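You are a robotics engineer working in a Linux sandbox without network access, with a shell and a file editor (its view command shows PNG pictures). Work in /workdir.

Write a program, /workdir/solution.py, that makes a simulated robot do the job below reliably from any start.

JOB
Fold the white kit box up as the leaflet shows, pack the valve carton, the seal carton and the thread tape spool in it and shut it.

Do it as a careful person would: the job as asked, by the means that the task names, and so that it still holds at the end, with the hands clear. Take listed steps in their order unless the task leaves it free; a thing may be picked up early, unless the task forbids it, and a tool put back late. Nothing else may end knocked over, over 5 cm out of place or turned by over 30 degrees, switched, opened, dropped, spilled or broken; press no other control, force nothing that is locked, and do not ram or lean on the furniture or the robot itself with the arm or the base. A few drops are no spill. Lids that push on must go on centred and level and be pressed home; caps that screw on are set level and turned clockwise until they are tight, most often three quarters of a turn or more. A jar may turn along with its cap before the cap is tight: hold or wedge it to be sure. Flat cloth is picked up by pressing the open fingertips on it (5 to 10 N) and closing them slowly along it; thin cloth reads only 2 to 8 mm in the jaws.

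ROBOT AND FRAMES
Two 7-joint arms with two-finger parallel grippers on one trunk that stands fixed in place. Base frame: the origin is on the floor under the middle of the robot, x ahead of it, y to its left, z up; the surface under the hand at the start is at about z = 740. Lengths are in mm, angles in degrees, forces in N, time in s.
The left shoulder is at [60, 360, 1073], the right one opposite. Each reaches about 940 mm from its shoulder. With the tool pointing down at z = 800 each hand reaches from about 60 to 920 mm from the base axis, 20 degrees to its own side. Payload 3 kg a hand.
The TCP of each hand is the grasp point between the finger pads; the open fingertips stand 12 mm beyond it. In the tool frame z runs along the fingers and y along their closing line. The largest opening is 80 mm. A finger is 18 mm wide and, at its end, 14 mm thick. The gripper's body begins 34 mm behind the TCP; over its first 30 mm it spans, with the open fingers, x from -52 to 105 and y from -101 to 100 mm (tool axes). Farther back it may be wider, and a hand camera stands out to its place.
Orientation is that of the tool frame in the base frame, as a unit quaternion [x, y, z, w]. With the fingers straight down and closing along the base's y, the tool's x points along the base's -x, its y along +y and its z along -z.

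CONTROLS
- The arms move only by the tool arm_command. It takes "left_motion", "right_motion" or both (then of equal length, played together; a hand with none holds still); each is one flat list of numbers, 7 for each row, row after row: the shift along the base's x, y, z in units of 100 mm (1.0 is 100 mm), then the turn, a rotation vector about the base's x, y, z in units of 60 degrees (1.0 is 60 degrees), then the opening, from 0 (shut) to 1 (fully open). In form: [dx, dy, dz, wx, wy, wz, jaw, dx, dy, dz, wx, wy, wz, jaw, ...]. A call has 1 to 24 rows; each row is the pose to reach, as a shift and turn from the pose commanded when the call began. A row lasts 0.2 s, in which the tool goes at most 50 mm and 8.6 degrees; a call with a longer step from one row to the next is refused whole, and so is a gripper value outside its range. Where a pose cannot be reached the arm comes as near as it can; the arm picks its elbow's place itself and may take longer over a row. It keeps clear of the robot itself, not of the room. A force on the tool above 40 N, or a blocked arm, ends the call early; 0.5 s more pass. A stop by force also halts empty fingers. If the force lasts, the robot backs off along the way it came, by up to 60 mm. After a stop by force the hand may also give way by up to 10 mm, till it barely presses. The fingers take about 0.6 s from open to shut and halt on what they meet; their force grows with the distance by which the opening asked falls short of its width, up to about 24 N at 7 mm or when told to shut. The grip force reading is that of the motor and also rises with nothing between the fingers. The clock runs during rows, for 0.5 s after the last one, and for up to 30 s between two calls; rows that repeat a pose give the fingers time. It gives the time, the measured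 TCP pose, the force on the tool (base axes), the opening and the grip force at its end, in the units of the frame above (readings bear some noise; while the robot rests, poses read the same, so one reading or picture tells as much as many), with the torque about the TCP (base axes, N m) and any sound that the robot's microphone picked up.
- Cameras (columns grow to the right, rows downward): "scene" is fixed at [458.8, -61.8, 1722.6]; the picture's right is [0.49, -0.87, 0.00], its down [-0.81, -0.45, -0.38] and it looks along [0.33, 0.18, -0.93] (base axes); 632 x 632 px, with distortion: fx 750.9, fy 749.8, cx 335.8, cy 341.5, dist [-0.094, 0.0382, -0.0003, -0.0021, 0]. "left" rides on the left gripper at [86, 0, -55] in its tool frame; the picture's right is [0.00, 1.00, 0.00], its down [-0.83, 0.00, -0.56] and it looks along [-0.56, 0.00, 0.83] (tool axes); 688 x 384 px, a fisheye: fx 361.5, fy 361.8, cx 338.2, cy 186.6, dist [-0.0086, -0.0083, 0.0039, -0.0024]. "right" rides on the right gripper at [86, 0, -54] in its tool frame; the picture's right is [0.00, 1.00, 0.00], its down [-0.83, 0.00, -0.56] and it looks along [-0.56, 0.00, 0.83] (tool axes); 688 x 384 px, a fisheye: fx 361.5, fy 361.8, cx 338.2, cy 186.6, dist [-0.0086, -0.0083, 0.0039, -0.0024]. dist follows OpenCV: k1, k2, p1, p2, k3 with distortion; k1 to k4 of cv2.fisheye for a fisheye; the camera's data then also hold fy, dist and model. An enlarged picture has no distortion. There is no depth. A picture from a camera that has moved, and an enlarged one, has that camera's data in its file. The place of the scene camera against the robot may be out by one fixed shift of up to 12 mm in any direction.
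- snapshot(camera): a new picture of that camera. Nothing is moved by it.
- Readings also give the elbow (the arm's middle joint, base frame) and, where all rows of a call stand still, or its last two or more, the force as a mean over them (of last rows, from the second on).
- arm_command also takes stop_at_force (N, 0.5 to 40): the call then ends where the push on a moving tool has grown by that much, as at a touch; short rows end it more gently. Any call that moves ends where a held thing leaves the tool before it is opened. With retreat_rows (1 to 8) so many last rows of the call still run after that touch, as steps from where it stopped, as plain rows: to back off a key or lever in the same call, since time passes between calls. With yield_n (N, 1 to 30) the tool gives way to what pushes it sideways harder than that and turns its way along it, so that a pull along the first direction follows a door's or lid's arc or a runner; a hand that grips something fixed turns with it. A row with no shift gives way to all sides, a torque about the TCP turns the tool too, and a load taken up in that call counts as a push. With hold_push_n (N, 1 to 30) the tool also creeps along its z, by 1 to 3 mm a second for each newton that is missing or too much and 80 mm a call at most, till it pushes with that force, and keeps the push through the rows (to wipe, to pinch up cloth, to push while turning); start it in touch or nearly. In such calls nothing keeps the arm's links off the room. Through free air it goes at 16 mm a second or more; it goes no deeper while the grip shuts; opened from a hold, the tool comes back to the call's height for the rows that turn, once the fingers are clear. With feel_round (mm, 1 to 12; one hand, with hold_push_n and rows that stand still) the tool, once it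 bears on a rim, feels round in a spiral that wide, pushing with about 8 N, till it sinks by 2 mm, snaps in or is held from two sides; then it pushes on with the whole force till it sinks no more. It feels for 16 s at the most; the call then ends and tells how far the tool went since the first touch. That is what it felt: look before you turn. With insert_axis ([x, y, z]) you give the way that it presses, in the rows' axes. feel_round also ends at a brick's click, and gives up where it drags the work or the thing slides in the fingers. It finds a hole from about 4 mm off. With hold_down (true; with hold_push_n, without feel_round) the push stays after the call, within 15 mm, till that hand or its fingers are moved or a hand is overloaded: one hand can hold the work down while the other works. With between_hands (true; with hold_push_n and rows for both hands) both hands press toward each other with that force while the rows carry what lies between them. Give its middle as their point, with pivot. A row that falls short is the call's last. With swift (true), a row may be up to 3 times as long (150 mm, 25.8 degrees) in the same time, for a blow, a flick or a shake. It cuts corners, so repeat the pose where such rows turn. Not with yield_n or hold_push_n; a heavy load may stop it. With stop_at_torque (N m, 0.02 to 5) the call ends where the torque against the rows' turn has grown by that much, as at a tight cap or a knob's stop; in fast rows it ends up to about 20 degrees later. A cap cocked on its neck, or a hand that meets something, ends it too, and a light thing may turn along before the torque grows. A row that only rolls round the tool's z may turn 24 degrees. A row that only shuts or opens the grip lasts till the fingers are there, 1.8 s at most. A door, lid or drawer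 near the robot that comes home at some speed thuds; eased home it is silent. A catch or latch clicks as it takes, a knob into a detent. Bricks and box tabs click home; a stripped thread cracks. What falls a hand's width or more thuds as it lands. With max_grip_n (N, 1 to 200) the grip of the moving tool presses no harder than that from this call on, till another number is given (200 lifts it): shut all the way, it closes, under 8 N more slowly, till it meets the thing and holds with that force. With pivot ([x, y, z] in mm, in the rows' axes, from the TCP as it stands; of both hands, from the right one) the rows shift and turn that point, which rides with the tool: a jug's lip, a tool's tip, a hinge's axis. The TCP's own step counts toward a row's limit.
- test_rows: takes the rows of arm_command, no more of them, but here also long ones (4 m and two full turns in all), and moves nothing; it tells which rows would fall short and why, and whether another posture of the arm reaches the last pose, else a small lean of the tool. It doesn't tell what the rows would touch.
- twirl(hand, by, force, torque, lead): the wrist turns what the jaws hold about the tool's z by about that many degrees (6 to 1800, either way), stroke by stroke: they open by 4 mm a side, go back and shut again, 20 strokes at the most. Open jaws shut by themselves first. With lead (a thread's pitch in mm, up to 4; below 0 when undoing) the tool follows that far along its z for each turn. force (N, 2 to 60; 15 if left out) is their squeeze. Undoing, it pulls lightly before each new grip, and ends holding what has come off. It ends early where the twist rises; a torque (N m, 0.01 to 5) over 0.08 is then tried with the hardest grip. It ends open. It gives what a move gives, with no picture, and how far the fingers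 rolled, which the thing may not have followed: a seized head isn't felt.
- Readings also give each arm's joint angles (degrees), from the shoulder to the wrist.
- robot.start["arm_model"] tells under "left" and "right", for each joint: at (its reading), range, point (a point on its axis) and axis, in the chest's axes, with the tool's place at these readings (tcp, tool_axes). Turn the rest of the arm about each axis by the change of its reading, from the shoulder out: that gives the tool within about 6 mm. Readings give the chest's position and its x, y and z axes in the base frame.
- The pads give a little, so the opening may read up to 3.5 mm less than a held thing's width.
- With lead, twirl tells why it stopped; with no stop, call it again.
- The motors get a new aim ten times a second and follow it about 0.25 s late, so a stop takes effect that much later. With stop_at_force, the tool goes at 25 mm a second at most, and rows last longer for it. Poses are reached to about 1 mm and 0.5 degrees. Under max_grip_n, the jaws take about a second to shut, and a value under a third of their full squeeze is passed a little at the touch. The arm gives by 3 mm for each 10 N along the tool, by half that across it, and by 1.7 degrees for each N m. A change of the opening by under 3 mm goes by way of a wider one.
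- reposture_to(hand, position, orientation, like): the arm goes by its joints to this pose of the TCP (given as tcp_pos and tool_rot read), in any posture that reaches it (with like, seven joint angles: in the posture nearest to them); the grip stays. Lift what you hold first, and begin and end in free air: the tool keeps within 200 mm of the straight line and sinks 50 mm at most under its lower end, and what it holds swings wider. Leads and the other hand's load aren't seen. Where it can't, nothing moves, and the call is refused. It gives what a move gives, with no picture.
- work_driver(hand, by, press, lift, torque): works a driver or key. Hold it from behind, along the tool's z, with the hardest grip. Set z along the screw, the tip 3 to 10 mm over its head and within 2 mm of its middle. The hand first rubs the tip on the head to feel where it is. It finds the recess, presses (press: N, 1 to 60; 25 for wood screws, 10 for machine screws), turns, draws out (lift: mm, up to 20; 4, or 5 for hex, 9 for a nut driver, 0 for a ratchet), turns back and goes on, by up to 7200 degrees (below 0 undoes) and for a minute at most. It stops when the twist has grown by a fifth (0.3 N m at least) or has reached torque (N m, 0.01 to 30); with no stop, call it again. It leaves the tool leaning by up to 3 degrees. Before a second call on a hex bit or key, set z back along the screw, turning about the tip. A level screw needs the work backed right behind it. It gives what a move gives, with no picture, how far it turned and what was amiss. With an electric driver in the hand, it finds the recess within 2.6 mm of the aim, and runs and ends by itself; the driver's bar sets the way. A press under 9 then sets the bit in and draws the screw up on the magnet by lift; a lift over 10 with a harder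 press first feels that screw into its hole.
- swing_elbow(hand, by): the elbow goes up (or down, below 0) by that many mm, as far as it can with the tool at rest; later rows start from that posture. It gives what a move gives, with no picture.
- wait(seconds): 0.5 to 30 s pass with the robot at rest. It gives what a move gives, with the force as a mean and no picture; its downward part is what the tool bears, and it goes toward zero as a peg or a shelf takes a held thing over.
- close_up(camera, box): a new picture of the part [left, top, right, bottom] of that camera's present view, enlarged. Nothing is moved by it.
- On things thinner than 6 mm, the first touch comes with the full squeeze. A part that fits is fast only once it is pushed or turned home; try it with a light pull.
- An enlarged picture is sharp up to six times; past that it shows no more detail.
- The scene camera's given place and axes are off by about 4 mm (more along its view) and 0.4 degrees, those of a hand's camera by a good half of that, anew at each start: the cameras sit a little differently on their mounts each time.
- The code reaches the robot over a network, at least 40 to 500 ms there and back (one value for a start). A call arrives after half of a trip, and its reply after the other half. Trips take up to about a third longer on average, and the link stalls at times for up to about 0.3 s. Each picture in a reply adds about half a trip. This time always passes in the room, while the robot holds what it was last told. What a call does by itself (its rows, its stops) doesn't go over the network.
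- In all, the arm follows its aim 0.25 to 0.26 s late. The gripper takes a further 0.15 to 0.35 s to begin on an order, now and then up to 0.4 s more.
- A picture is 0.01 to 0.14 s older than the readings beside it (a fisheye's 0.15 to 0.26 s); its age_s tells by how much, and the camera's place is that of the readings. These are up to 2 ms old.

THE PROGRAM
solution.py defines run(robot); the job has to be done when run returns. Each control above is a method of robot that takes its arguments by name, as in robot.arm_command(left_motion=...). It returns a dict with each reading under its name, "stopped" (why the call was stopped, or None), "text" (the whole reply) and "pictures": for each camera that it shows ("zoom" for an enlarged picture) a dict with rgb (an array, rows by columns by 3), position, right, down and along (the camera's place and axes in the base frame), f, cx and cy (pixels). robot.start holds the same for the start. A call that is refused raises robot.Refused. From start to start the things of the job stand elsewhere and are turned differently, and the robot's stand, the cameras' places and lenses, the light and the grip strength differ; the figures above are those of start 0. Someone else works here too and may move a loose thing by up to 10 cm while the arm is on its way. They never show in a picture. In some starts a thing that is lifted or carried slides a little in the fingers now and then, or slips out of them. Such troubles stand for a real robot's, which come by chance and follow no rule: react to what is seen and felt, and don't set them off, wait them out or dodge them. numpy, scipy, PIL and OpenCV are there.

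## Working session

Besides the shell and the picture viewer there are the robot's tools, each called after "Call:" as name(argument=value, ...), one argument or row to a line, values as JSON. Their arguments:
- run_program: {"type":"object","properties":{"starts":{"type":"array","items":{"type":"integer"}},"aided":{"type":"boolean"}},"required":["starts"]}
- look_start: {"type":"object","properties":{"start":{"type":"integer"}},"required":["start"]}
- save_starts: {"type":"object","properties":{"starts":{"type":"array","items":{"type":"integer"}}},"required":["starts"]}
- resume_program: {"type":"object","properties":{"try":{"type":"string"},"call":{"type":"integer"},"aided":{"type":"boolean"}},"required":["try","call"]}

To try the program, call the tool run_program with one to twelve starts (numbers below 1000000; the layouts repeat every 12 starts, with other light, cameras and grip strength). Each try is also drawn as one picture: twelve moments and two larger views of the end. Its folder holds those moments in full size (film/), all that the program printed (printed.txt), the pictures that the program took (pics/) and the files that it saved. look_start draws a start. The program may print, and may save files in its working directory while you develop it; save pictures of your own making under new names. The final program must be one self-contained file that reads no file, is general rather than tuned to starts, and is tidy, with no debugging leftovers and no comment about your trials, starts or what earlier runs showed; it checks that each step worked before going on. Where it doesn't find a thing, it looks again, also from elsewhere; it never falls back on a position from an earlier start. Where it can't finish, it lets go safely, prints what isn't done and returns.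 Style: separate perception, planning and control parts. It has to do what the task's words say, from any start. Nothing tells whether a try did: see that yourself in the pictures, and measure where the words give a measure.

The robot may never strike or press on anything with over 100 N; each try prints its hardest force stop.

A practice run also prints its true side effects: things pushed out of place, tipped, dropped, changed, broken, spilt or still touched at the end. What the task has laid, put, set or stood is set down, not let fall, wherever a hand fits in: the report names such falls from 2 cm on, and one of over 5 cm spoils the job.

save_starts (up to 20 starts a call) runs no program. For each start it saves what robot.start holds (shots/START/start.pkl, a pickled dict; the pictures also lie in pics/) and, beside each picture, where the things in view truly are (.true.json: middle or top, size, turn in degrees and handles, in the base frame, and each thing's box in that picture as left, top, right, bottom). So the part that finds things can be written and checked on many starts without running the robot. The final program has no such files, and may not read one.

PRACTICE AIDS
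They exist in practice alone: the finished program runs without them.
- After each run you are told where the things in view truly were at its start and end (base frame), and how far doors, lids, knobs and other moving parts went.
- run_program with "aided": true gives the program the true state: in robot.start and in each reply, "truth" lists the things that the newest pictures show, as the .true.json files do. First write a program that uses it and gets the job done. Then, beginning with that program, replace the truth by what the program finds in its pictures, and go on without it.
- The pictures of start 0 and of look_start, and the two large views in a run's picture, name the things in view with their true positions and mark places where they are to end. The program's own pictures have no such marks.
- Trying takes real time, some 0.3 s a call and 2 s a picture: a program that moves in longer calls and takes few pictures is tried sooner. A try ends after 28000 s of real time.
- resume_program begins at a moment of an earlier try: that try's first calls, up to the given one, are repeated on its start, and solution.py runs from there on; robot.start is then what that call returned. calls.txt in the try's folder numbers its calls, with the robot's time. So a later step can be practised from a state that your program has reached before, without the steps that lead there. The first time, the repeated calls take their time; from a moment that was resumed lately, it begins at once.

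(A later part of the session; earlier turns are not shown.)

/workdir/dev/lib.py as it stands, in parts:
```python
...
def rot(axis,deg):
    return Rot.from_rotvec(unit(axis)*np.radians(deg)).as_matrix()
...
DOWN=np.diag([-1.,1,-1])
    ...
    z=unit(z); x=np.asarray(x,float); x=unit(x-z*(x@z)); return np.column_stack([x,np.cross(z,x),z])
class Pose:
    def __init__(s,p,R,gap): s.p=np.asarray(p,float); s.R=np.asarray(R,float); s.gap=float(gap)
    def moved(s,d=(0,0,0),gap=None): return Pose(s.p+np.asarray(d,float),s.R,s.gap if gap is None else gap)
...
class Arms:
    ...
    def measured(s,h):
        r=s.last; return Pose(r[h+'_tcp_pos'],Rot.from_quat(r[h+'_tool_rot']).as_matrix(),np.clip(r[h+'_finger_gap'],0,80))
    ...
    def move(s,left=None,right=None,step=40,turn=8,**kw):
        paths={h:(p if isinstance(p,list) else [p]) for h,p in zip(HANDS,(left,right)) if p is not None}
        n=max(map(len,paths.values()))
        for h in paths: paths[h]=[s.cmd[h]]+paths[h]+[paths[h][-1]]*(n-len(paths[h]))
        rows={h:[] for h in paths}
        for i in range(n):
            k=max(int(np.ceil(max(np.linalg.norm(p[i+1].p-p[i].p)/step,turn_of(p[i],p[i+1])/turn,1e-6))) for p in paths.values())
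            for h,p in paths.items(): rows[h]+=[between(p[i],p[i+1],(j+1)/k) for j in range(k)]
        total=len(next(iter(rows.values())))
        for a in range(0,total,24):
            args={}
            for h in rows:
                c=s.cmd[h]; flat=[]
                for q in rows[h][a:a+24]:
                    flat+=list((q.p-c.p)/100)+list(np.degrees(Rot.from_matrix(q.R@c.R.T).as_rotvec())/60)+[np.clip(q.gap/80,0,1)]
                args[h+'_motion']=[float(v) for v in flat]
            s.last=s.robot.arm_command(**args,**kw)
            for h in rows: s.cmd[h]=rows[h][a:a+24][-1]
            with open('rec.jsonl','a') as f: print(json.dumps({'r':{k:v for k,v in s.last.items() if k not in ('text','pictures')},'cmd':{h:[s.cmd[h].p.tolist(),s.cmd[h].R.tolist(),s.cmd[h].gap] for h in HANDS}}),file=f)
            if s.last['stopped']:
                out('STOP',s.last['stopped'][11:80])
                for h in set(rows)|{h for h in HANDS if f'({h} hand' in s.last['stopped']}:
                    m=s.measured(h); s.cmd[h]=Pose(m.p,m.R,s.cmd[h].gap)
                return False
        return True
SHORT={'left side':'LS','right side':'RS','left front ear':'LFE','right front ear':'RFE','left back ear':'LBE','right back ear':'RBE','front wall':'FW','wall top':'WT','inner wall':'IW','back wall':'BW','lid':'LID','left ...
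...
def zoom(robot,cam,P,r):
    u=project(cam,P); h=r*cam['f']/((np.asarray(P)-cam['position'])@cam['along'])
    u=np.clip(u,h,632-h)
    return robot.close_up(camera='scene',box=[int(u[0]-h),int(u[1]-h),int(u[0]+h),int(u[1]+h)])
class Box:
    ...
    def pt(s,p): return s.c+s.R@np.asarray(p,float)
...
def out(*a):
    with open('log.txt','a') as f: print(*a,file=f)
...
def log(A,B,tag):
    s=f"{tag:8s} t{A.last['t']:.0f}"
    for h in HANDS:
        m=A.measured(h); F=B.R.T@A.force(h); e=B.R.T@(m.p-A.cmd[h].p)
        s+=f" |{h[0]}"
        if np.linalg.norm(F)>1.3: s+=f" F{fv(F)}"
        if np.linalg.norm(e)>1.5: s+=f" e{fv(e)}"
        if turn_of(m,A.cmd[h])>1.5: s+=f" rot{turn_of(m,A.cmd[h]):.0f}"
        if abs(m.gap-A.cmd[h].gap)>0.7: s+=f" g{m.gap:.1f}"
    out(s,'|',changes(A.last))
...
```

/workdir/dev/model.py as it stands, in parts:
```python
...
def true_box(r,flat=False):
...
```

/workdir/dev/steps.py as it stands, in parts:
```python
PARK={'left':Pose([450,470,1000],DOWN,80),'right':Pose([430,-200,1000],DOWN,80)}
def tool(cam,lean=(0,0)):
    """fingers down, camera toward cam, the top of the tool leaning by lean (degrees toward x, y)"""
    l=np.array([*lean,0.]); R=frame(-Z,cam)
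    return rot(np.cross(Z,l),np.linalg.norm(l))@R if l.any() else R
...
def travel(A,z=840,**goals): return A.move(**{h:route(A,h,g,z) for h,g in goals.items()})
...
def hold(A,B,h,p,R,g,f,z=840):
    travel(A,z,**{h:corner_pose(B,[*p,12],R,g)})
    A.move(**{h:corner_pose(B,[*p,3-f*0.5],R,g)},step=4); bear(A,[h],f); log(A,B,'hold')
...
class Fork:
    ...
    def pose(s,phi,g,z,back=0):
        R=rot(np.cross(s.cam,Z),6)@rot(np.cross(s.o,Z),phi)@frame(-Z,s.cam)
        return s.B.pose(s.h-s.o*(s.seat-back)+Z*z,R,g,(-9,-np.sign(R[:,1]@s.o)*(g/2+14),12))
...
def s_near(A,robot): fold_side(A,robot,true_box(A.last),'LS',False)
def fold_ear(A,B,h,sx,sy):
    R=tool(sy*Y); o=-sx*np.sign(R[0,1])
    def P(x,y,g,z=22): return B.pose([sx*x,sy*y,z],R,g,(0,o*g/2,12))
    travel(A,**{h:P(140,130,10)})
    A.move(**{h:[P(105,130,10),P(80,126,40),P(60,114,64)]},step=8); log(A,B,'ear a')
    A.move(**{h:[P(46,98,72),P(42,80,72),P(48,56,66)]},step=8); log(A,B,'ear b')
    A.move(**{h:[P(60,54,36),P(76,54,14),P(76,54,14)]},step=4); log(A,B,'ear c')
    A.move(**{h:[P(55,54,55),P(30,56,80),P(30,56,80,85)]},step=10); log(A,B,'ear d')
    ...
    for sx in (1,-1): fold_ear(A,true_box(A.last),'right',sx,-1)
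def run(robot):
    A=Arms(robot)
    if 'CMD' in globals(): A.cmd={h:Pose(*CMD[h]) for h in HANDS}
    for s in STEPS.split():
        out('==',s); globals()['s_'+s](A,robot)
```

```bash
cd /workdir; ./L
```

```text
/workdir/runs/020_start3 13:36
== place
box 703.4,162.1,740.0 23.8
pressed  t7 |l F-1.2,-0.2,6.2 e-1.0,-0.4,3.4 |r F-2.3,0.8,4.8 e-1.0,0.5,4.0 | box 704,162,742 yaw 24 tilt 0 
dragged  t14 |l F0.1,-0.1,8.7 e1.0,-0.5,3.2 |r F1.0,-1.3,7.7 e2.8,-2.0,3.8 | box 602,168,742 yaw 5 tilt 0 
lifted   t16 |l e1.0,-1.3,0.6 |r | box 601,168,742 yaw 5 tilt 0 
box 601.0,167.8,740.0 5.3
pressed  t21 |l F-1.8,0.7,6.5 e1.1,0.4,2.3 |r F0.6,0.4,5.8 e0.3,0.2,3.2 | box 601,168,741 yaw 5 tilt 0 
dragged  t24 |l F1.6,-1.1,5.1 e0.2,-0.0,2.7 |r F2.9,-2.3,5.6 e1.6,-1.0,3.2 | box 585,169,742 yaw 2 tilt 0 
lifted   t25 |l e-0.7,-1.2,-1.0 |r | box 584,169,742 yaw 2 tilt 0 
box 584.4,169.5,740.0 1.6
pressed  t29 |l F-2.4,-2.1,6.9 e1.1,-1.2,2.3 |r F-1.1,-1.6,5.4 e0.9,-1.0,3.2 | box 584,169,741 yaw 2 tilt 0 
dragged  t31 |l F-1.2,-1.6,6.8 e0.7,0.1,2.0 |r F2.2,-1.3,5.6 e1.6,-0.1,2.9 | box 581,170,741 yaw 1 tilt 0 
lifted   t32 |l e1.4,-0.9,0.1 |r | box 581,171,742 yaw 0 tilt 0 
== far
lever    t38 |l F1.1,0.3,1.0 e2.0,-1.0,-0.1 |r F0.7,1.1,-0.2 | box 578,170,752 yaw 0 tilt 12 
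down     t40 |l e0.5,0.7,-1.8 |r F0.6,0.4,1.6 | box 579,170,749 yaw 0 tilt 9 LS=-4.8 
hooked   t42 |l e-0.7,-1.3,-0.8 |r | box 578,170,751 yaw 0 tilt 11 LS=-2.6 
unlever  t45 |l e-0.6,-1.1,-0.9 |r e-1.3,-1.7,-0.8 | box 579,170,748 yaw 0 tilt 8 LS=-1.4 
seated   t49 |l F-0.5,1.0,17.3 e1.0,-1.3,9.1 |r e-1.0,-1.7,-0.6 | box 581,170,741 yaw 0 tilt 0 RS=34.0 
90 G0    t52 |l F5.9,-1.0,16.5 e2.3,-1.0,8.0 g44.3 |r e-0.9,-1.7,-0.7 | box 575,170,741 yaw 0 tilt 0 RS=77.4 
135 G2   t55 |l F2.4,-0.7,17.2 e2.5,-1.0,9.2 |r e-1.0,-1.9,-0.7 | box 574,170,741 yaw 0 tilt 0 RS=114.0 
held     t64 |l F3.1,-0.8,18.7 e2.5,-0.9,9.2 |r e-1.0,-1.8,-0.7 | 
released t68 |l |r e-0.8,-1.6,-0.8 | box 570,170,742 yaw 0 tilt 0 RS=66.4 
== near
hooked   t73 |l |r e-0.8,-1.7,-0.8 | box 573,171,741 yaw 0 tilt 0 
seated   t77 |l F-3.4,1.9,17.3 e0.4,-0.8,6.8 rot2 g79.3 |r e-1.1,-1.7,-0.6 | box 572,169,741 yaw 1 tilt 0 LS=33.6 
90 G0    t80 |l F-4.7,1.4,19.0 e0.5,-0.9,6.2 |r e-1.1,-1.8,-0.6 | box 573,169,741 yaw 1 tilt 0 LS=87.1 
135 G2   t83 |l F-7.6,2.2,20.8 e-0.7,-1.4,7.4 g24.4 |r e-1.1,-1.8,-0.6 | LS=130.6 
held     t92 |l F-5.9,2.4,20.4 e-0.4,-1.4,7.3 g24.0 |r e-1.1,-1.8,-0.6 | box 573,169,742 yaw 1 tilt 0 LS=131.4 
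released t96 |l |r e-0.8,-1.7,-0.8 | box 575,169,742 yaw 1 tilt 0 LS=77.4 RS=65.9 
== fears
hold     t102 |l F-2.2,0.2,12.1 e1.1,-0.9,4.9 |r e-1.0,-1.8,-0.7 | box 575,169,741 yaw 1 tilt 0 RW=0.7 
ear a    t109 |l F-5.1,7.2,15.7 e0.1,2.8,5.1 g78.6 |r F6.4,-15.1,4.8 e5.1,-8.8,2.4 g62.8 | box 568,174,744 yaw -3 tilt 2 RS=105.7 RFE=30.1 FW=-7.8 WT=4.3 IW=1.7 BW=1.8 
STOP row 10 (left hand): the force on the tool passed its limit at 40 N (t
ear b    t112 |l F0.5,1.2,-0.7 |r | box 537,228,742 yaw -14 tilt 0 LS=76.8 RS=72.0 RFE=14.0 RBE=-1.0 FW=0.0 WT=1.0 BW=-0.0 
ear c    t114 |l F-1.1,0.3,1.0 e0.4,-0.8,1.3 g76.8 |r | box 534,234,742 yaw -14 tilt 0 RS=65.8 
ear d    t118 |l g76.8 |r e1.1,-2.3,1.0 | box 514,240,742 yaw -19 tilt 0 RS=66.4 IW=1.2 
ear a    t123 |l e0.6,-0.8,1.3 g76.8 |r e1.5,-0.2,0.1 g64.7 | box 560,245,741 yaw -10 tilt 0 LS=78.7 LFE=1.7 RFE=13.4 
ear b    t125 |l F0.6,-0.8,-0.8 e0.5,-0.7,1.3 g76.8 |r e-0.4,-42.8,0.5 g71.7 | box 572,249,741 yaw -7 tilt 0 RS=65.9 
ear c    t126 |l e0.5,-0.7,1.3 g76.8 |r e1.7,-44.9,0.5 g35.7 | box 572,249,742 yaw -7 tilt 0 LS=77.4 
ear d    t128 |l e0.5,-0.7,1.3 g76.8 |r F-0.1,-0.4,1.3 e-3.5,-43.6,-62.5 | box 580,249,742 yaw -5 tilt 0 LS=78.3 
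```

```bash
cd /workdir; python - <<'EOF'
s=open('dev/steps.py').read()
a=s.index('def fold_ear'); b=s.index('def run(')
s=s[:a]+'''def fold_ear(A,B,h,sx,sy,top=150):
    def P(th,g,z=39,off=0,r=42):
        d=rot(Z,sx*sy*th)@(sy*Y); n=rot(Z,sx*sy*th)@(sx*X)
        return B.pose(np.array([sx*87.5,sy*88.7,z])+d*r+n*off,tool(-d),g)
    travel(A,**{h:P(0,56,off=12)})
    A.move(**{h:[P(0,30,off=6),P(0,0),P(0,0),P(0,0)]},step=3); log(A,B,'grip')
    for a,b in ((0,30),(30,60),(60,90),(90,120),(120,top)):
        A.move(**{h:[P(t,0) for t in np.linspace(a,b,6)[1:]]}); log(A,B,f'ear {b} T%.2f'%A.last[h+'_ft_torque'][2])
    A.move(**{h:[P(t,0) for t in np.linspace(top,85,10)[1:]]+[P(85,24)]*3+[P(85,24,80)]}); log(A,B,'free')
def s_fears(A,robot):
    B=true_box(A.last)
    hold(A,B,'left',(0,115),tool(-X,(6,-5)),80,14)
    for sx in (1,-1): fold_ear(A,true_box(A.last),'right',sx,-1)
'''+s[b:]
open('dev/steps.py','w').write(s)
EOF
grep -n " 9[56]\.[0-9] s" runs/020_start3/calls.txt; ./B "fears" 20 $(grep " 9[56]\.[0-9] s" runs/020_start3/calls.txt | tail -1 | cut -d' ' -f1)
```

```text
38:38 96.2 s arm_command
```

Call:
resume_program(
  try="020_start3",
  call=38,
  aided=true,
)

```text
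start 3: the program ran to its end; ended at 138 s after 19 calls; force stops 0; side effects: kit box back is still touched; picture: runs/021_start3/film.png
truly, at the start (base frame, mm): white kit box middle [703.0, 162.0, 741.0], turned 24.0 degrees; valve carton middle [843.0, -149.0, 750.0], turned -60.0 degrees; white kit box inside top [703.0, 164.0, 743.0], turned 24.0 degrees; seal carton middle [715.0, -105.0, 750.0], turned -107.0 degrees; thread tape spool middle [709.0, -192.0, 749.0], turned -99.0 degrees; white kit box left back ear middle [553.0, 224.0, 741.0], turned to 0.0 degrees (shut 90.0, open 0.0); white kit box left lid wing middle [515.0, 335.0, 741.0], turned to 0.0 degrees (shut 90.0, open 0.0); white kit box back wall middle [656.0, 270.0, 741.0], turned to -0.0 degrees (shut 90.0, open 0.0); white kit box lid middle [610.0, 374.0, 741.0], turned to -0.0 degrees (shut 90.0, open 0.0); white kit box left side middle [600.0, 116.0, 741.0], turned to -0.0 degrees (shut 90.0, open 0.0); white kit box lid flap middle [566.0, 473.0, 741.0], turned to 0.0 degrees (shut 90.0, open 0.0); white kit box right back ear middle [759.0, 315.0, 741.0], turned to 0.0 degrees (shut 90.0, open 0.0); white kit box right lid wing middle [703.0, 418.0, 741.0], turned to 0.0 degrees (shut 90.0, open 0.0); white kit box left front ear middle [648.0, 9.0, 741.0], turned to -0.0 degrees (shut 90.0, open 0.0); white kit box right side middle [807.0, 208.0, 741.0], turned to -0.0 degrees (shut 90.0, open 0.0); white kit box front wall middle [751.0, 54.0, 741.0], turned to -0.0 degrees (shut 90.0, open 0.0)
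truly, at the end (base frame, mm): white kit box middle [541.0, 159.0, 743.0], turned -17.0 degrees; valve carton middle [843.0, -149.0, 750.0], turned -60.0 degrees; white kit box inside top [541.0, 161.0, 745.0], turned -17.0 degrees; seal carton middle [715.0, -105.0, 750.0], turned -107.0 degrees; thread tape spool middle [709.0, -192.0, 749.0], turned -99.0 degrees; white kit box lid middle [610.0, 380.0, 742.0], turned to 0.1 degrees (shut 90.0, open 0.0); white kit box back wall middle [576.0, 272.0, 741.0], turned to 1.0 degrees (shut 90.0, open 0.0); white kit box left back ear middle [488.0, 300.0, 767.0], turned to 0.0 degrees (shut 90.0, open 0.0); white kit box left lid wing middle [513.0, 414.0, 742.0], turned to 0.1 degrees (shut 90.0, open 0.0); white kit box right front ear middle [609.0, 18.0, 766.0], turned to -23.5 degrees (shut 90.0, open 0.0); white kit box right back ear middle [668.0, 243.0, 766.0], turned to -0.0 degrees (shut 90.0, open 0.0); white kit box right lid wing middle [709.0, 352.0, 742.0], turned to 0.7 degrees (shut 90.0, open 0.0); white kit box right side middle [633.0, 131.0, 768.0], turned to 68.8 degrees (shut 90.0, open 0.0); white kit box lid flap middle [643.0, 483.0, 742.0], turned to 0.3 degrees (shut 90.0, open 0.0); white kit box front wall middle [505.0, 46.0, 745.0], turned to -0.0 degrees (shut 90.0, open 0.0); white kit box left side middle [453.0, 187.0, 769.0], turned to 76.9 degrees (shut 90.0, open 0.0)
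truly, parts that move: white kit box left back ear turns from 90 (shut) to 0 (open) degrees: 0 at the start, 0 to 0 on the way, 0 at the end; white kit box left lid wing turns from 90 (shut) to 0 (open) degrees: 0 at the start, 0 to 0.1 on the way, 0.1 at the end; white kit box back wall turns from 90 (shut) to 0 (open) degrees: -0 at the start, -0.1 to 1.1 on the way, 1 at the end; white kit box lid turns from 90 (shut) to 0 (open) degrees: -0 at the start, -0 to 0.1 on the way, 0.1 at the end; white kit box left side turns from 90 (shut) to 0 (open) degrees: -0 at the start, -4.8 to 131.4 on the way, 76.9 at the end; white kit box lid flap turns from 90 (shut) to 0 (open) degrees: 0 at the start, 0 to 0.3 on the way, 0.3 at the end; white kit box right back ear turns from 90 (shut) to 0 (open) degrees: 0 at the start, 0 to 0 on the way, -0 at the end; white kit box right lid wing turns from 90 (shut) to 0 (open) degrees: 0 at the start, 0 to 0.7 on the way, 0.7 at the end
```

```bash
cd /workdir; ./L; head -3 runs/021*/calls.txt;  tail -2 runs/021*/calls.txt
```

```text
/workdir/runs/021_start3 13:38
== fears
hold     t102 |l F-3.7,-2.0,14.0 e0.4,-1.4,5.1 |r e-1.0,-1.7,-0.8 | box 575,170,741 yaw 1 tilt 0 LS=77.4 RW=0.7 
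grip     t108 |l F-3.2,-2.1,14.5 e0.4,-1.3,5.1 |r F0.7,2.7,2.5 e0.3,-1.1,1.6 g2.3 | RS=88.2 
ear 30 T0.03 t110 |l F0.9,-4.3,12.7 e1.4,-1.8,5.1 |r F-1.6,-3.9,8.5 e3.3,-3.3,3.0 rot3 g2.3 | box 576,168,741 yaw 0 tilt 0 RFE=26.2 
ear 60 T0.09 t110 |l F-0.2,-3.3,12.8 e1.5,-1.8,5.1 |r F-1.5,-4.6,8.0 e18.7,-18.6,3.0 rot33 g2.3 | 
ear 90 T0.00 t112 |l F-0.0,-3.8,13.0 e1.5,-1.7,5.1 |r F-2.0,-4.4,8.3 e24.3,-39.6,3.0 rot63 g2.3 | 
ear 120 T0.07 t112 |l F-0.2,-3.0,12.6 e1.5,-1.7,5.1 |r F-1.8,-3.5,8.7 e18.7,-60.5,3.0 rot93 g2.3 | 
ear 150 T0.05 t114 |l F0.1,-4.0,12.3 e1.5,-1.7,5.1 |r F-1.7,-3.1,8.5 e3.3,-75.8,3.0 rot123 g2.3 | 
free     t118 |l F0.8,-4.4,12.1 e1.9,-2.4,5.2 |r e3.2,-72.5,-1.0 rot123 | box 541,159,743 yaw -17 tilt 1 RS=68.9 RFE=-23.7 BW=1.1 
grip     t125 |l F1.9,-3.5,12.9 e2.6,-1.6,5.2 |r e174.8,-11.8,48.8 rot17 | 
ear 30 T-0.02 t126 |l F1.1,-3.9,12.9 e2.6,-1.6,5.2 |r e174.4,-10.8,49.3 rot17 | 
ear 60 T-0.04 t128 |l F2.0,-3.8,11.9 e2.6,-1.6,5.2 |r e173.6,-11.1,49.0 rot17 | 
ear 90 T-0.05 t130 |l F1.6,-4.7,11.6 e2.5,-1.5,5.2 |r e174.1,-10.6,48.4 rot17 | 
ear 120 T0.00 t132 |l F1.2,-4.0,12.7 e2.5,-1.5,5.2 |r e175.2,-11.3,47.5 rot17 | 
ear 150 T0.00 t134 |l F0.3,-3.2,12.9 e2.5,-1.5,5.2 |r e174.3,-11.2,49.3 rot17 | 
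free     t138 |l F1.5,-2.9,13.1 e2.5,-1.4,5.2 |r e174.6,-10.9,47.8 rot17 | LS=76.9 
1 3.8 s arm_command
2 5.2 s arm_command
3 6.3 s arm_command
56 133.8 s arm_command
57 138.0 s arm_command
```

```bash
cd /workdir; python - <<'EOF'
import json,glob
for run in ('021','020'):
  rs=[json.loads(l) for l in open(glob.glob(f'runs/{run}*/rec.jsonl')[0])]
  base=set(rs[0]['r'])
  for r in rs:
    for k in set(r['r'])-base: print(r['r']['t'],k,str(r['r'][k])[:230],r['r']['right_joint angles'])
print(base)
EOF
```

```text
105.5 right joints allow a turn about the tool's z of [10.0, -350.0] [48.0, 56.7, -20.6, 76.4, 22.2, 51.0, 111.4]
107.5 right joints allow a turn about the tool's z of [10.0, -350.0] [49.2, 54.6, -20.6, 80.4, 22.3, 49.1, 111.3]
107.5 right_mean force [0.57, 1.23, 2.49] [49.2, 54.6, -20.6, 80.4, 22.3, 49.1, 111.3]
107.5 left_mean force [-2.32, -1.74, 13.95] [49.2, 54.6, -20.6, 80.4, 22.3, 49.1, 111.3]
109.5 right joints allow a turn about the tool's z of [0.0, -330.0] [82.2, 88.0, -78.6, 80.5, 86.1, 79.0, 118.6]
109.5 right hand out of reach, approached as far as the arm can row 5 (row 5: joint 7 at its end (1 is at the shoulder); short by 2.0 mm and 3.0 degrees) [82.2, 88.0, -78.6, 80.5, 86.1, 79.0, 118.6]
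110.5 right joints allow a turn about the tool's z of [0.0, -330.0] [82.1, 88.1, -78.6, 80.5, 86.1, 79.0, 118.6]
110.5 right hand out of reach, approached as far as the arm can row 1 (row 1: joint 7 at its end (1 is at the shoulder); short by 4.0 mm and 6.0 degrees) [82.1, 88.1, -78.6, 80.5, 86.1, 79.0, 118.6]
111.5 right joints allow a turn about the tool's z of [0.0, -330.0] [82.1, 88.1, -78.6, 80.5, 86.1, 79.0, 118.6]
111.5 right hand out of reach, approached as far as the arm can row 1 (row 1: joint 7 at its end (1 is at the shoulder); short by 5.0 mm and 6.0 degrees) [82.1, 88.1, -78.6, 80.5, 86.1, 79.0, 118.6]
112.5 right joints allow a turn about the tool's z of [0.0, -330.0] [82.1, 88.1, -78.6, 80.5, 86.1, 79.0, 118.6]
112.5 right hand out of reach, approached as far as the arm can row 1 (row 1: joint 7 at its end (1 is at the shoulder); short by 4.0 mm and 6.0 degrees) [82.1, 88.1, -78.6, 80.5, 86.1, 79.0, 118.6]
113.5 right joints allow a turn about the tool's z of [0.0, -330.0] [82.1, 88.1, -78.6, 80.5, 86.1, 79.0, 118.6]
113.5 right hand out of reach, approached as far as the arm can row 1 (row 1: joint 7 at its end (1 is at the shoulder); short by 5.0 mm and 6.0 degrees) [82.1, 88.1, -78.6, 80.5, 86.1, 79.0, 118.6]
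117.7 right joints allow a turn about the tool's z of [70.0, -260.0] [87.0, 79.6, -77.0, 92.5, 80.1, 76.7, 47.9]
120.7 right joints allow a turn about the tool's z of [0.0, -330.0] [98.6, 87.1, -85.0, 104.4, 88.5, 84.3, 119.0]
120.7 right hand out of reach, approached as far as the arm can row 11 (row 11: joint 7 at its end (1 is at the shoulder); short by 2.0 mm and 4.0 degrees) [98.6, 87.1, -85.0, 104.4, 88.5, 84.3, 119.0]
122.2 right joints allow a turn about the tool's z of [0.0, -330.0] [98.6, 87.1, -85.0, 104.4, 88.4, 84.3, 118.8]
122.2 right hand out of reach, approached as far as the arm can row 1 (row 1: joint 7 at its end (1 is at the shoulder); short by 6.0 mm and 8.0 degrees) [98.6, 87.1, -85.0, 104.4, 88.4, 84.3, 118.8]
124.6 right joints allow a turn about the tool's z of [0.0, -330.0] [96.4, 83.5, -82.5, 103.0, 85.5, 81.2, 118.6]
124.6 right_mean force [-0.16, 0.23, 0.07] [96.4, 83.5, -82.5, 103.0, 85.5, 81.2, 118.6]
124.6 left_mean force [0.07, -4.44, 12.62] [96.4, 83.5, -82.5, 103.0, 85.5, 81.2, 118.6]
126.4 right joints allow a turn about the tool's z of [20.0, -300.0] [92.3, 82.6, -81.5, 98.5, 84.0, 80.6, 89.1]
128.2 right joints allow a turn about the tool's z of [50.0, -270.0] [88.5, 82.8, -80.9, 93.0, 83.2, 80.8, 60.8]
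130.2 right joints allow a turn about the tool's z of [80.0, -240.0] [85.8, 82.1, -79.4, 87.8, 81.6, 79.7, 33.8]
132.0 right joints allow a turn about the tool's z of [110.0, -220.0] [84.4, 82.5, -79.1, 83.4, 80.9, 80.3, 6.7]
133.8 right joints allow a turn about the tool's z of [140.0, -190.0] [85.5, 81.0, -77.7, 82.8, 79.2, 79.2, -20.9]
138.0 right joints allow a turn about the tool's z of [80.0, -250.0] [86.5, 80.2, -82.9, 88.5, 80.0, 83.4, 38.5]
111.5 stopped in row 10 (left hand) the force on the tool passed its limit at 40 N (the readings are from after the stop); the commanded pose is now the measured one [19.7, 64.5, 26.9, 66.5, -29.0, 55.9, -43.6]
111.5 stops so far 1, the hardest at 40 N [19.7, 64.5, 26.9, 66.5, -29.0, 55.9, -43.6]
114.1 stops so far 1, the hardest at 40 N [22.8, 66.8, 26.0, 61.7, -28.6, 57.5, -40.6]
117.5 stops so far 1, the hardest at 40 N [20.4, 57.4, 27.7, 70.2, -27.2, 59.0, -39.6]
120.5 stops so far 1, the hardest at 40 N [35.9, 40.3, 25.4, 114.5, -31.3, 32.2, 12.6]
123.2 stops so far 1, the hardest at 40 N [32.4, 42.8, 25.2, 108.8, -30.0, 35.4, 6.1]
124.8 right hand out of reach, approached as far as the arm can row 4 (row 4: the arm would meet the other arm; short by 7.0 mm and 0.0 degrees) [32.9, 44.7, 25.1, 104.8, -29.6, 37.3, 5.0]
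124.8 stops so far 1, the hardest at 40 N [32.9, 44.7, 25.1, 104.8, -29.6, 37.3, 5.0]
126.3 right hand out of reach, approached as far as the arm can row 1 (row 1: the arm would meet the other arm; short by 4.0 mm and 0.0 degrees) [32.9, 44.7, 25.1, 104.8, -29.6, 37.3, 5.0]
126.3 stops so far 1, the hardest at 40 N [32.9, 44.7, 25.1, 104.8, -29.6, 37.3, 5.0]
128.4 right hand out of reach, approached as far as the arm can row 3 (row 3: the arm would meet the other arm; short by 6.0 mm and 0.0 degrees) [38.9, 42.9, 17.9, 105.1, -20.9, 35.5, -1.0]
128.4 stops so far 1, the hardest at 40 N [38.9, 42.9, 17.9, 105.1, -20.9, 35.5, -1.0]
{'left_ft_force', 'right_ft_force', 'right_joint angles', 'chest axes', 'right_elbow', "left joints allow a turn about the tool's z of", 'right_ft_torque', 'left_ft_torque', 'right_tcp_pos', 'chest position', 'left_tcp_pos', 'left_joint angles', "right joints allow a turn about the tool's z of", 'truth', 'stopped', 'right_tool_rot', 'right_finger_gap', 'left_finger_gap', 'right_grasp_force', 'left_elbow', 'left_tool_rot', 'left_grasp_force', 't'}
```

```bash
cd /workdir; python - <<'EOF'
s=open('dev/lib.py').read()
s=s.replace("            if s.last['stopped']:\n","""            for k,v in s.last.items():
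                if 'out of reach' in k:
                    out('SHORT',k[:5],v[:130])
                    if np.linalg.norm(s.measured(k.split()[0]).p-s.cmd[k.split()[0]].p)>12: raise SystemExit
                if 'sound' in k or 'heard' in k: out('SOUND',k,v)
            if 'click' in s.last['text']: out('CLICK',[l for l in s.last['text'].split('\\n') if 'click' in l])
            if s.last['stopped']:
""")
s=s.replace("raise SystemExit","raise Abort").replace("class Pose:","class Abort(Exception): pass\nclass Pose:")
s=s.replace("                return False\n","                if 'stop_at_force' not in kw: raise Abort\n                return False\n")
open('dev/lib.py','w').write(s)
s=open('dev/steps.py').read()
s=s.replace("tool(-d),g)","tool(d*cam),g)").replace("top=150):","cam=1,top=150):").replace("(0,115)","(0,165)")
s=s.replace("out('==',s); globals()['s_'+s](A,robot)","""out('==',s,'t%.1f'%A.last['t'])
        try: globals()['s_'+s](A,robot)
        except Abort: log(A,Box((0,0),0),'ABORT'); break""")
s=s.replace("def run(",'''def look(A,robot,P=(0,0,20),r=170):
    cam=robot.snapshot(camera='scene')['pictures']['scene']; zoom(robot,cam,true_box(A.last).pt(P),r)
def s_look(A,robot): look(A,robot)
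def s_park(A,robot): travel(A,900,**PARK)
def s_front(A,robot):
    B=true_box(A.last)
    A.move(left=A.cmd['left'].moved([0,0,20]),step=8)
    hold(A,B,'left',(20,35),tool(-X,(12,-5)),80,16,z=760)
    B=true_box(A.last)
    def P(x,th,r,phi,g=80,k=18,side=0):
        c,n=np.cos(np.radians(th)),np.sin(np.radians(th))
        return B.pose([x,-91.5-r*c-1.5*n,1.5+r*n-1.5*c],rot(Y,-side)@rot(X,-phi)@DOWN,g,(0,-g/2,12-k))
    travel(A,right=P(-74,-4,122,-20)); A.move(right=P(-74,-4,106,-20),step=5); log(A,B,'hooked')
    A.move(right=[P(-74,5,106,-20),P(-74,16,106,-20)],step=5); log(A,B,'lifted')
    A.move(right=[P(-40,17,106,-20),P(-5,18,106,-20,side=10)],step=8); log(A,B,'centred')
    for ths in ((30,45),(60,75),(83,90)):
        A.move(right=[P(-5,t,np.interp(t,[18,60],[106,101]),np.interp(t,[18,90],[-20,-20]),side=np.interp(t,[18,60],[10,22]),g=np.interp(t,[18,60],[80,50])) for t in ths],step=6); log(A,B,f'fw{ths[-1]}')
def run(''')
open('dev/steps.py','w').write(s)
EOF
./B "fears front look" 20 38
```

```text
(no output)
```

Call:
resume_program(
  try="020_start3",
  call=38,
  aided=true,
)

```text
start 3: the program ran to its end; ended at 147 s after 22 calls; force stops 0; side effects: kit box is still touched; picture: runs/022_start3/film.png
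truly, at the start (base frame, mm): white kit box middle [703.0, 162.0, 741.0], turned 24.0 degrees; valve carton middle [843.0, -149.0, 750.0], turned -60.0 degrees; white kit box inside top [703.0, 164.0, 743.0], turned 24.0 degrees; seal carton middle [715.0, -105.0, 750.0], turned -107.0 degrees; thread tape spool middle [709.0, -192.0, 749.0], turned -99.0 degrees; white kit box left back ear middle [553.0, 224.0, 741.0], turned to 0.0 degrees (shut 90.0, open 0.0); white kit box left lid wing middle [515.0, 335.0, 741.0], turned to 0.0 degrees (shut 90.0, open 0.0); white kit box back wall middle [656.0, 270.0, 741.0], turned to -0.0 degrees (shut 90.0, open 0.0); white kit box lid middle [610.0, 374.0, 741.0], turned to -0.0 degrees (shut 90.0, open 0.0); white kit box left side middle [600.0, 116.0, 741.0], turned to -0.0 degrees (shut 90.0, open 0.0); white kit box lid flap middle [566.0, 473.0, 741.0], turned to 0.0 degrees (shut 90.0, open 0.0); white kit box right back ear middle [759.0, 315.0, 741.0], turned to 0.0 degrees (shut 90.0, open 0.0); white kit box right lid wing middle [703.0, 418.0, 741.0], turned to 0.0 degrees (shut 90.0, open 0.0); white kit box left front ear middle [648.0, 9.0, 741.0], turned to -0.0 degrees (shut 90.0, open 0.0); white kit box right side middle [807.0, 208.0, 741.0], turned to -0.0 degrees (shut 90.0, open 0.0); white kit box front wall middle [751.0, 54.0, 741.0], turned to -0.0 degrees (shut 90.0, open 0.0)
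truly, at the end (base frame, mm): white kit box middle [574.0, 170.0, 741.0], turned 1.0 degrees; valve carton middle [843.0, -149.0, 750.0], turned -60.0 degrees; white kit box inside top [574.0, 172.0, 743.0], turned 1.0 degrees; seal carton middle [715.0, -105.0, 750.0], turned -107.0 degrees; thread tape spool middle [709.0, -192.0, 749.0], turned -99.0 degrees; white kit box back wall middle [572.0, 288.0, 741.0], turned to 0.1 degrees (shut 90.0, open 0.0); white kit box left front ear middle [511.0, 74.0, 774.0], turned to 77.2 degrees (shut 90.0, open 0.0); white kit box right back ear middle [669.0, 289.0, 766.0], turned to -0.0 degrees (shut 90.0, open 0.0); white kit box front wall middle [576.0, 52.0, 742.0], turned to 0.5 degrees (shut 90.0, open 0.0); white kit box left back ear middle [480.0, 286.0, 767.0], turned to 0.0 degrees (shut 90.0, open 0.0); white kit box wall top middle [576.0, 22.0, 742.0], turned to 0.1 degrees (shut 90.0, open 0.0); white kit box right side middle [671.0, 171.0, 766.0], turned to 66.4 degrees (shut 90.0, open 0.0); white kit box left side middle [482.0, 168.0, 768.0], turned to 77.5 degrees (shut 90.0, open 0.0); white kit box right front ear middle [646.0, 76.0, 777.0], turned to 77.0 degrees (shut 90.0, open 0.0); white kit box inner wall middle [577.0, -8.0, 742.0], turned to 0.0 degrees (shut 90.0, open 0.0); white kit box lid middle [570.0, 401.0, 742.0], turned to -0.1 degrees (shut 90.0, open 0.0)
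truly, parts that move: white kit box left back ear turns from 90 (shut) to 0 (open) degrees: 0 at the start, 0 to 0 on the way, 0 at the end; white kit box left lid wing turns from 90 (shut) to 0 (open) degrees: 0 at the start, 0 to 0.1 on the way, 0.1 at the end; white kit box back wall turns from 90 (shut) to 0 (open) degrees: -0 at the start, -2.3 to 0.1 on the way, 0.1 at the end; white kit box lid turns from 90 (shut) to 0 (open) degrees: -0 at the start, -0.1 to 1.8 on the way, -0.1 at the end; white kit box left side turns from 90 (shut) to 0 (open) degrees: -0 at the start, -0 to 89.7 on the way, 77.5 at the end; white kit box lid flap turns from 90 (shut) to 0 (open) degrees: 0 at the start, 0 to 0.3 on the way, 0.3 at the end; white kit box right back ear turns from 90 (shut) to 0 (open) degrees: 0 at the start, 0 to 0 on the way, -0 at the end; white kit box right lid wing turns from 90 (shut) to 0 (open) degrees: 0 at the start, 0 to 0.7 on the way, 0.7 at the end
```

```bash
cd /workdir; ./L
```

```text
/workdir/runs/022_start3 13:40
== fears t96.2
hold     t102 |l F-4.4,-0.7,14.8 e1.1,-0.9,5.2 |r e-1.0,-1.7,-0.8 | box 575,169,741 yaw 1 tilt 0 RW=0.7 
grip     t108 |l F-2.5,-1.6,14.7 e1.3,-1.0,5.1 |r F0.1,1.9,0.2 g2.5 | box 575,169,742 yaw 1 tilt 0 RS=88.9 BW=-0.6 LID=0.5 
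ear 30 T0.10 t109 |l F-1.2,-1.0,13.9 e1.3,-0.9,5.1 |r F-2.5,-2.2,2.2 e0.3,-1.2,0.9 g2.2 | RFE=29.4 
ear 60 T-0.03 t111 |l F-1.0,-0.3,14.2 e1.4,-0.8,5.1 |r F-1.5,-2.6,1.2 g2.3 | box 576,169,742 yaw 1 tilt 0 RS=89.5 RFE=60.2 
ear 90 T0.05 t113 |l F-1.7,-0.6,14.1 e1.4,-0.8,5.1 |r F0.4,0.4,1.4 g2.3 | RFE=89.8 BW=-0.0 LID=0.0 
ear 120 T0.03 t115 |l F-0.1,0.0,12.9 e1.5,-1.0,5.1 |r F-3.1,1.5,2.7 e-1.5,0.5,1.0 g2.3 | box 575,169,742 yaw 1 tilt 0 RFE=119.6 BW=-0.7 LID=0.5 
ear 150 T0.08 t117 |l F0.1,-0.7,13.4 e1.5,-0.9,5.1 |r F-1.1,2.9,1.6 e-0.5,1.5,1.0 g2.3 | RS=88.8 RFE=149.7 
free     t121 |l F0.3,-2.1,12.2 e1.6,-0.9,5.1 |r e0.8,0.6,-1.2 | box 576,169,742 yaw 1 tilt 0 RS=66.5 RFE=77.1 
grip     t128 |l F-1.2,-2.9,13.0 e1.9,-0.8,5.1 |r F-1.3,-0.2,0.2 g2.6 | box 575,169,742 yaw 1 tilt 0 LS=89.5 LFE=0.7 BW=0.1 LID=0.0 
ear 30 T-0.06 t129 |l F-0.7,-1.8,14.7 e1.9,-0.6,5.1 |r F0.9,-2.3,1.1 g2.6 | LFE=30.3 
ear 60 T-0.06 t131 |l F0.5,-2.6,12.9 e1.9,-0.5,5.1 |r F0.7,0.4,1.5 g2.6 | box 575,169,742 yaw 0 tilt 0 LFE=60.2 BW=-0.5 
ear 90 T-0.17 t133 |l F-1.3,-1.6,14.1 e1.9,-0.5,5.1 |r F-0.3,3.3,1.7 g2.6 | box 575,169,742 yaw 1 tilt 0 LFE=89.7 BW=-1.2 LID=0.9 
ear 120 T-0.15 t135 |l F-0.6,-1.9,13.3 e1.9,-0.6,5.1 |r F2.5,5.1,0.5 g2.6 | LFE=119.8 BW=-1.8 LID=1.4 
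ear 150 T-0.10 t137 |l F-0.5,-2.7,13.1 e1.8,-0.7,5.0 |r F1.2,6.9,0.2 e-1.0,1.7,0.9 g2.6 | LS=88.7 LFE=150.1 FW=0.5 BW=-2.3 
free     t141 |l F-0.0,-1.7,13.4 e1.8,-0.8,5.1 |r e-1.8,-1.7,-1.9 | LS=77.6 LFE=77.2 BW=-0.6 LID=0.4 
== front t140.7
hold     t146 |l F-5.8,1.0,17.1 e-0.5,-0.5,6.1 |r e-1.7,-1.4,-1.5 | box 574,170,741 yaw 1 tilt 0 BW=0.1 LID=-0.1 
SHORT right row 1 (row 1: the arm would meet the other arm; short by 4.0 mm and 0.0 degrees)
ABORT    t147 |l F-5.5,1.7,15.4 e-0.4,-0.5,6.0 rot2 |r e28.8,80.4,-4.6 rot175 g24.4 | 
```

```bash
cd /workdir; python - <<'EOF'
s=open('dev/steps.py').read()
s=s.replace("    A.move(left=A.cmd['left'].moved([0,0,20]),step=8)\n    hold(A,B,'left',(20,35)","    travel(A,right=B.pose([-74,-190,100],DOWN,80))\n    A.move(left=A.cmd['left'].moved([0,0,20]),step=8)\n    hold(A,B,'left',(20,35)")
s=s.replace("""log(A,B,f'fw{ths[-1]}')
""","""log(A,B,f'fw{ths[-1]}')
    look(A,robot,(0,-60,40),130)
    def Q(al,r,phi,k,g=50):
        c,n=np.cos(np.radians(al)),np.sin(np.radians(al))
        return B.pose([-5,-91.5+r*n-1.5*c,54.7+r*c+1.5*n],rot(Y,-22)@rot(X,-phi)@DOWN,g,(0,-g/2,12-k))
    for als in ((10,20),(35,50),(65,80),(95,110)):
        A.move(right=[Q(al,np.interp(al,[0,50],[30,42]),-20,0) for al in als],step=4); log(A,B,f'roll{als[-1]}')
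""")
s=s.replace("[P(-5,t,np.interp(t,[18,60],[106,101]),np.interp(t,[18,90],[-20,-20]),side","[P(-5,t,np.interp(t,[18,60],[106,101]) if t<70 else 85,-20,k=18*(t<70),side")
open('dev/steps.py','w').write(s)
EOF
cat > L <<'EOF'
#!/usr/bin/env python
import glob,time,re,sys
ds=sorted(glob.glob('/workdir/runs/*'))
for d in ([d for d in ds if int(d.split('/')[-1][:3]) in map(int,sys.argv[1:])] or ds[-1:]):
    print(d,time.strftime('%H:%M'))
    calls=[(l.split()[0],float(l.split()[1])) for l in open(d+'/calls.txt')]
    for l in open(d+'/log.txt'):
        m=re.search(r' t(\d+\.\d)',l)
        if m:
            c=[n for n,t in calls if t<=float(m[1])+.051]; l=l.replace(m[0],' #'+(c[-1] if c else '0'),1)
        print(l.rstrip())
EOF
sed -i "s/t{A.last\['t'\]:.0f}/t{A.last['t']:.1f}/; s/np.linalg.norm(e)>1.5/np.linalg.norm(e)>3/; s/np.linalg.norm(F)>1.3/np.linalg.norm(F)>1.6/" dev/lib.py
grep " 140.7 s" runs/022*/calls.txt; ./B "front look" 22 56
```

```text
56 140.7 s arm_command
```

Call:
resume_program(
  try="022_start3",
  call=56,
  aided=true,
)

```text
start 3: the program ran to its end; ended at 154 s after 5 calls; force stops 1, the hardest at 40 N; side effects: kit box is still touched; kit box front is still touched; picture: runs/023_start3/film.png
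truly, at the start (base frame, mm): white kit box middle [703.0, 162.0, 741.0], turned 24.0 degrees; valve carton middle [843.0, -149.0, 750.0], turned -60.0 degrees; white kit box inside top [703.0, 164.0, 743.0], turned 24.0 degrees; seal carton middle [715.0, -105.0, 750.0], turned -107.0 degrees; thread tape spool middle [709.0, -192.0, 749.0], turned -99.0 degrees; white kit box left back ear middle [553.0, 224.0, 741.0], turned to 0.0 degrees (shut 90.0, open 0.0); white kit box left lid wing middle [515.0, 335.0, 741.0], turned to 0.0 degrees (shut 90.0, open 0.0); white kit box back wall middle [656.0, 270.0, 741.0], turned to -0.0 degrees (shut 90.0, open 0.0); white kit box lid middle [610.0, 374.0, 741.0], turned to -0.0 degrees (shut 90.0, open 0.0); white kit box left side middle [600.0, 116.0, 741.0], turned to -0.0 degrees (shut 90.0, open 0.0); white kit box lid flap middle [566.0, 473.0, 741.0], turned to 0.0 degrees (shut 90.0, open 0.0); white kit box right back ear middle [759.0, 315.0, 741.0], turned to 0.0 degrees (shut 90.0, open 0.0); white kit box right lid wing middle [703.0, 418.0, 741.0], turned to 0.0 degrees (shut 90.0, open 0.0); white kit box left front ear middle [648.0, 9.0, 741.0], turned to -0.0 degrees (shut 90.0, open 0.0); white kit box right side middle [807.0, 208.0, 741.0], turned to -0.0 degrees (shut 90.0, open 0.0); white kit box front wall middle [751.0, 54.0, 741.0], turned to -0.0 degrees (shut 90.0, open 0.0)
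truly, at the end (base frame, mm): white kit box middle [576.0, 169.0, 741.0], turned 1.0 degrees; valve carton middle [843.0, -149.0, 750.0], turned -60.0 degrees; white kit box inside top [575.0, 171.0, 743.0], turned 1.0 degrees; seal carton middle [715.0, -105.0, 750.0], turned -107.0 degrees; thread tape spool middle [709.0, -192.0, 749.0], turned -99.0 degrees; white kit box back wall middle [574.0, 288.0, 741.0], turned to 0.0 degrees (shut 90.0, open 0.0); white kit box inner wall middle [578.0, -8.0, 742.0], turned to -0.2 degrees (shut 90.0, open 0.0); white kit box wall top middle [578.0, 21.0, 742.0], turned to 1.1 degrees (shut 90.0, open 0.0); white kit box left front ear middle [513.0, 74.0, 774.0], turned to 77.2 degrees (shut 90.0, open 0.0); white kit box front wall middle [577.0, 51.0, 741.0], turned to -0.0 degrees (shut 90.0, open 0.0); white kit box left back ear middle [481.0, 285.0, 767.0], turned to 0.0 degrees (shut 90.0, open 0.0); white kit box right side middle [673.0, 171.0, 766.0], turned to 66.4 degrees (shut 90.0, open 0.0); white kit box left side middle [483.0, 168.0, 768.0], turned to 77.5 degrees (shut 90.0, open 0.0); white kit box lid middle [572.0, 401.0, 742.0], turned to -0.0 degrees (shut 90.0, open 0.0); white kit box right front ear middle [648.0, 76.0, 777.0], turned to 76.9 degrees (shut 90.0, open 0.0); white kit box right lid wing middle [674.0, 406.0, 742.0], turned to 0.7 degrees (shut 90.0, open 0.0)
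truly, parts that move: white kit box left back ear turns from 90 (shut) to 0 (open) degrees: 0 at the start, 0 to 0 on the way, 0 at the end; white kit box left lid wing turns from 90 (shut) to 0 (open) degrees: 0 at the start, 0 to 0.1 on the way, 0.1 at the end; white kit box back wall turns from 90 (shut) to 0 (open) degrees: -0 at the start, -2.3 to 0.1 on the way, 0 at the end; white kit box lid turns from 90 (shut) to 0 (open) degrees: -0 at the start, -0.1 to 1.8 on the way, -0 at the end; white kit box left side turns from 90 (shut) to 0 (open) degrees: -0 at the start, -0 to 89.7 on the way, 77.5 at the end; white kit box lid flap turns from 90 (shut) to 0 (open) degrees: 0 at the start, 0 to 0.3 on the way, 0.3 at the end; white kit box right back ear turns from 90 (shut) to 0 (open) degrees: 0 at the start, 0 to 0 on the way, -0 at the end; white kit box right lid wing turns from 90 (shut) to 0 (open) degrees: 0 at the start, 0 to 0.7 on the way, 0.7 at the end
```

```bash
cd /workdir; ./L; ls runs/023*/pics
```

```text
/workdir/runs/023_start3 13:41
== front #56
hold     #60 |l F-5.7,1.8,15.5 e1.5,0.2,6.2 g79.1 |r g77.6 | box 574,170,741 yaw 1 tilt 0 LS=77.5 RS=66.4 LFE=77.2 FW=0.5 RW=0.7
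STOP row 8 (right hand): the force on the tool passed its limit at 40 N (t
ABORT    #61 |l F-0.1,1.3,1.2 e2.5,0.1,6.3 rot2 |r F-1.1,-1.1,0.9 g77.6 | box 576,169,741 yaw 1 tilt 0 RFE=76.9 FW=-0.0 WT=1.1ls: cannot access 'runs/023*/pics': No such file or directory
```

```bash
cd /workdir; python - <<'EOF'
s=open('dev/steps.py').read()
s=s.replace("P(-74,-4,122,-20)","P(-74,-2,128,-26)").replace("P(-74,-4,106,-20)","P(-74,-2,106,-26)").replace("P(-74,5,106,-20)","P(-74,5,106,-26)")
open('dev/steps.py','w').write(s)
EOF
./B "front look" 22 56
```

```text
(no output)
```

Call:
resume_program(
  try="022_start3",
  call=56,
  aided=true,
)

```text
start 3: the program ran to its end; ended at 170 s after 14 calls; force stops 0; side effects: kit box is still touched; kit box inner is still touched; picture: runs/024_start3/film.png
truly, at the start (base frame, mm): white kit box middle [703.0, 162.0, 741.0], turned 24.0 degrees; valve carton middle [843.0, -149.0, 750.0], turned -60.0 degrees; white kit box inside top [703.0, 164.0, 743.0], turned 24.0 degrees; seal carton middle [715.0, -105.0, 750.0], turned -107.0 degrees; thread tape spool middle [709.0, -192.0, 749.0], turned -99.0 degrees; white kit box left back ear middle [553.0, 224.0, 741.0], turned to 0.0 degrees (shut 90.0, open 0.0); white kit box left lid wing middle [515.0, 335.0, 741.0], turned to 0.0 degrees (shut 90.0, open 0.0); white kit box back wall middle [656.0, 270.0, 741.0], turned to -0.0 degrees (shut 90.0, open 0.0); white kit box lid middle [610.0, 374.0, 741.0], turned to -0.0 degrees (shut 90.0, open 0.0); white kit box left side middle [600.0, 116.0, 741.0], turned to -0.0 degrees (shut 90.0, open 0.0); white kit box lid flap middle [566.0, 473.0, 741.0], turned to 0.0 degrees (shut 90.0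, open 0.0); white kit box right back ear middle [759.0, 315.0, 741.0], turned to 0.0 degrees (shut 90.0, open 0.0); white kit box right lid wing middle [703.0, 418.0, 741.0], turned to 0.0 degrees (shut 90.0, open 0.0); white kit box left front ear middle [648.0, 9.0, 741.0], turned to -0.0 degrees (shut 90.0, open 0.0); white kit box right side middle [807.0, 208.0, 741.0], turned to -0.0 degrees (shut 90.0, open 0.0); white kit box front wall middle [751.0, 54.0, 741.0], turned to -0.0 degrees (shut 90.0, open 0.0)
truly, at the end (base frame, mm): white kit box middle [576.0, 169.0, 741.0], turned 1.0 degrees; valve carton middle [843.0, -149.0, 750.0], turned -60.0 degrees; white kit box inside top [576.0, 171.0, 743.0], turned 1.0 degrees; seal carton middle [715.0, -105.0, 750.0], turned -107.0 degrees; thread tape spool middle [709.0, -192.0, 749.0], turned -99.0 degrees; white kit box inner wall middle [579.0, 69.0, 827.0], turned to 4.5 degrees (shut 90.0, open 0.0); white kit box back wall middle [574.0, 288.0, 741.0], turned to 0.1 degrees (shut 90.0, open 0.0); white kit box wall top middle [579.0, 69.0, 797.0], turned to 5.3 degrees (shut 90.0, open 0.0); white kit box front wall middle [579.0, 73.0, 768.0], turned to 80.6 degrees (shut 90.0, open 0.0); white kit box left front ear middle [513.0, 78.0, 775.0], turned to 86.5 degrees (shut 90.0, open 0.0); white kit box right front ear middle [650.0, 80.0, 778.0], turned to 85.0 degrees (shut 90.0, open 0.0); white kit box left back ear middle [480.0, 285.0, 767.0], turned to 0.0 degrees (shut 90.0, open 0.0); white kit box right side middle [674.0, 172.0, 766.0], turned to 64.5 degrees (shut 90.0, open 0.0); white kit box left side middle [483.0, 167.0, 767.0], turned to 74.2 degrees (shut 90.0, open 0.0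); white kit box lid middle [571.0, 400.0, 742.0], turned to -0.1 degrees (shut 90.0, open 0.0); white kit box right lid wing middle [674.0, 406.0, 742.0], turned to 0.7 degrees (shut 90.0, open 0.0)
truly, parts that move: white kit box left back ear turns from 90 (shut) to 0 (open) degrees: 0 at the start, 0 to 0 on the way, 0 at the end; white kit box left lid wing turns from 90 (shut) to 0 (open) degrees: 0 at the start, 0 to 0.1 on the way, 0.1 at the end; white kit box back wall turns from 90 (shut) to 0 (open) degrees: -0 at the start, -0.6 to 0.1 on the way, 0.1 at the end; white kit box lid turns from 90 (shut) to 0 (open) degrees: -0 at the start, -0.1 to 0.4 on the way, -0.1 at the end; white kit box left side turns from 90 (shut) to 0 (open) degrees: -0 at the start, -0 to 77.6 on the way, 74.2 at the end; white kit box lid flap turns from 90 (shut) to 0 (open) degrees: 0 at the start, 0 to 0.3 on the way, 0.3 at the end; white kit box right back ear turns from 90 (shut) to 0 (open) degrees: 0 at the start, 0 to 0 on the way, -0 at the end; white kit box right lid wing turns from 90 (shut) to 0 (open) degrees: 0 at the start, 0 to 0.7 on the way, 0.7 at the end
```

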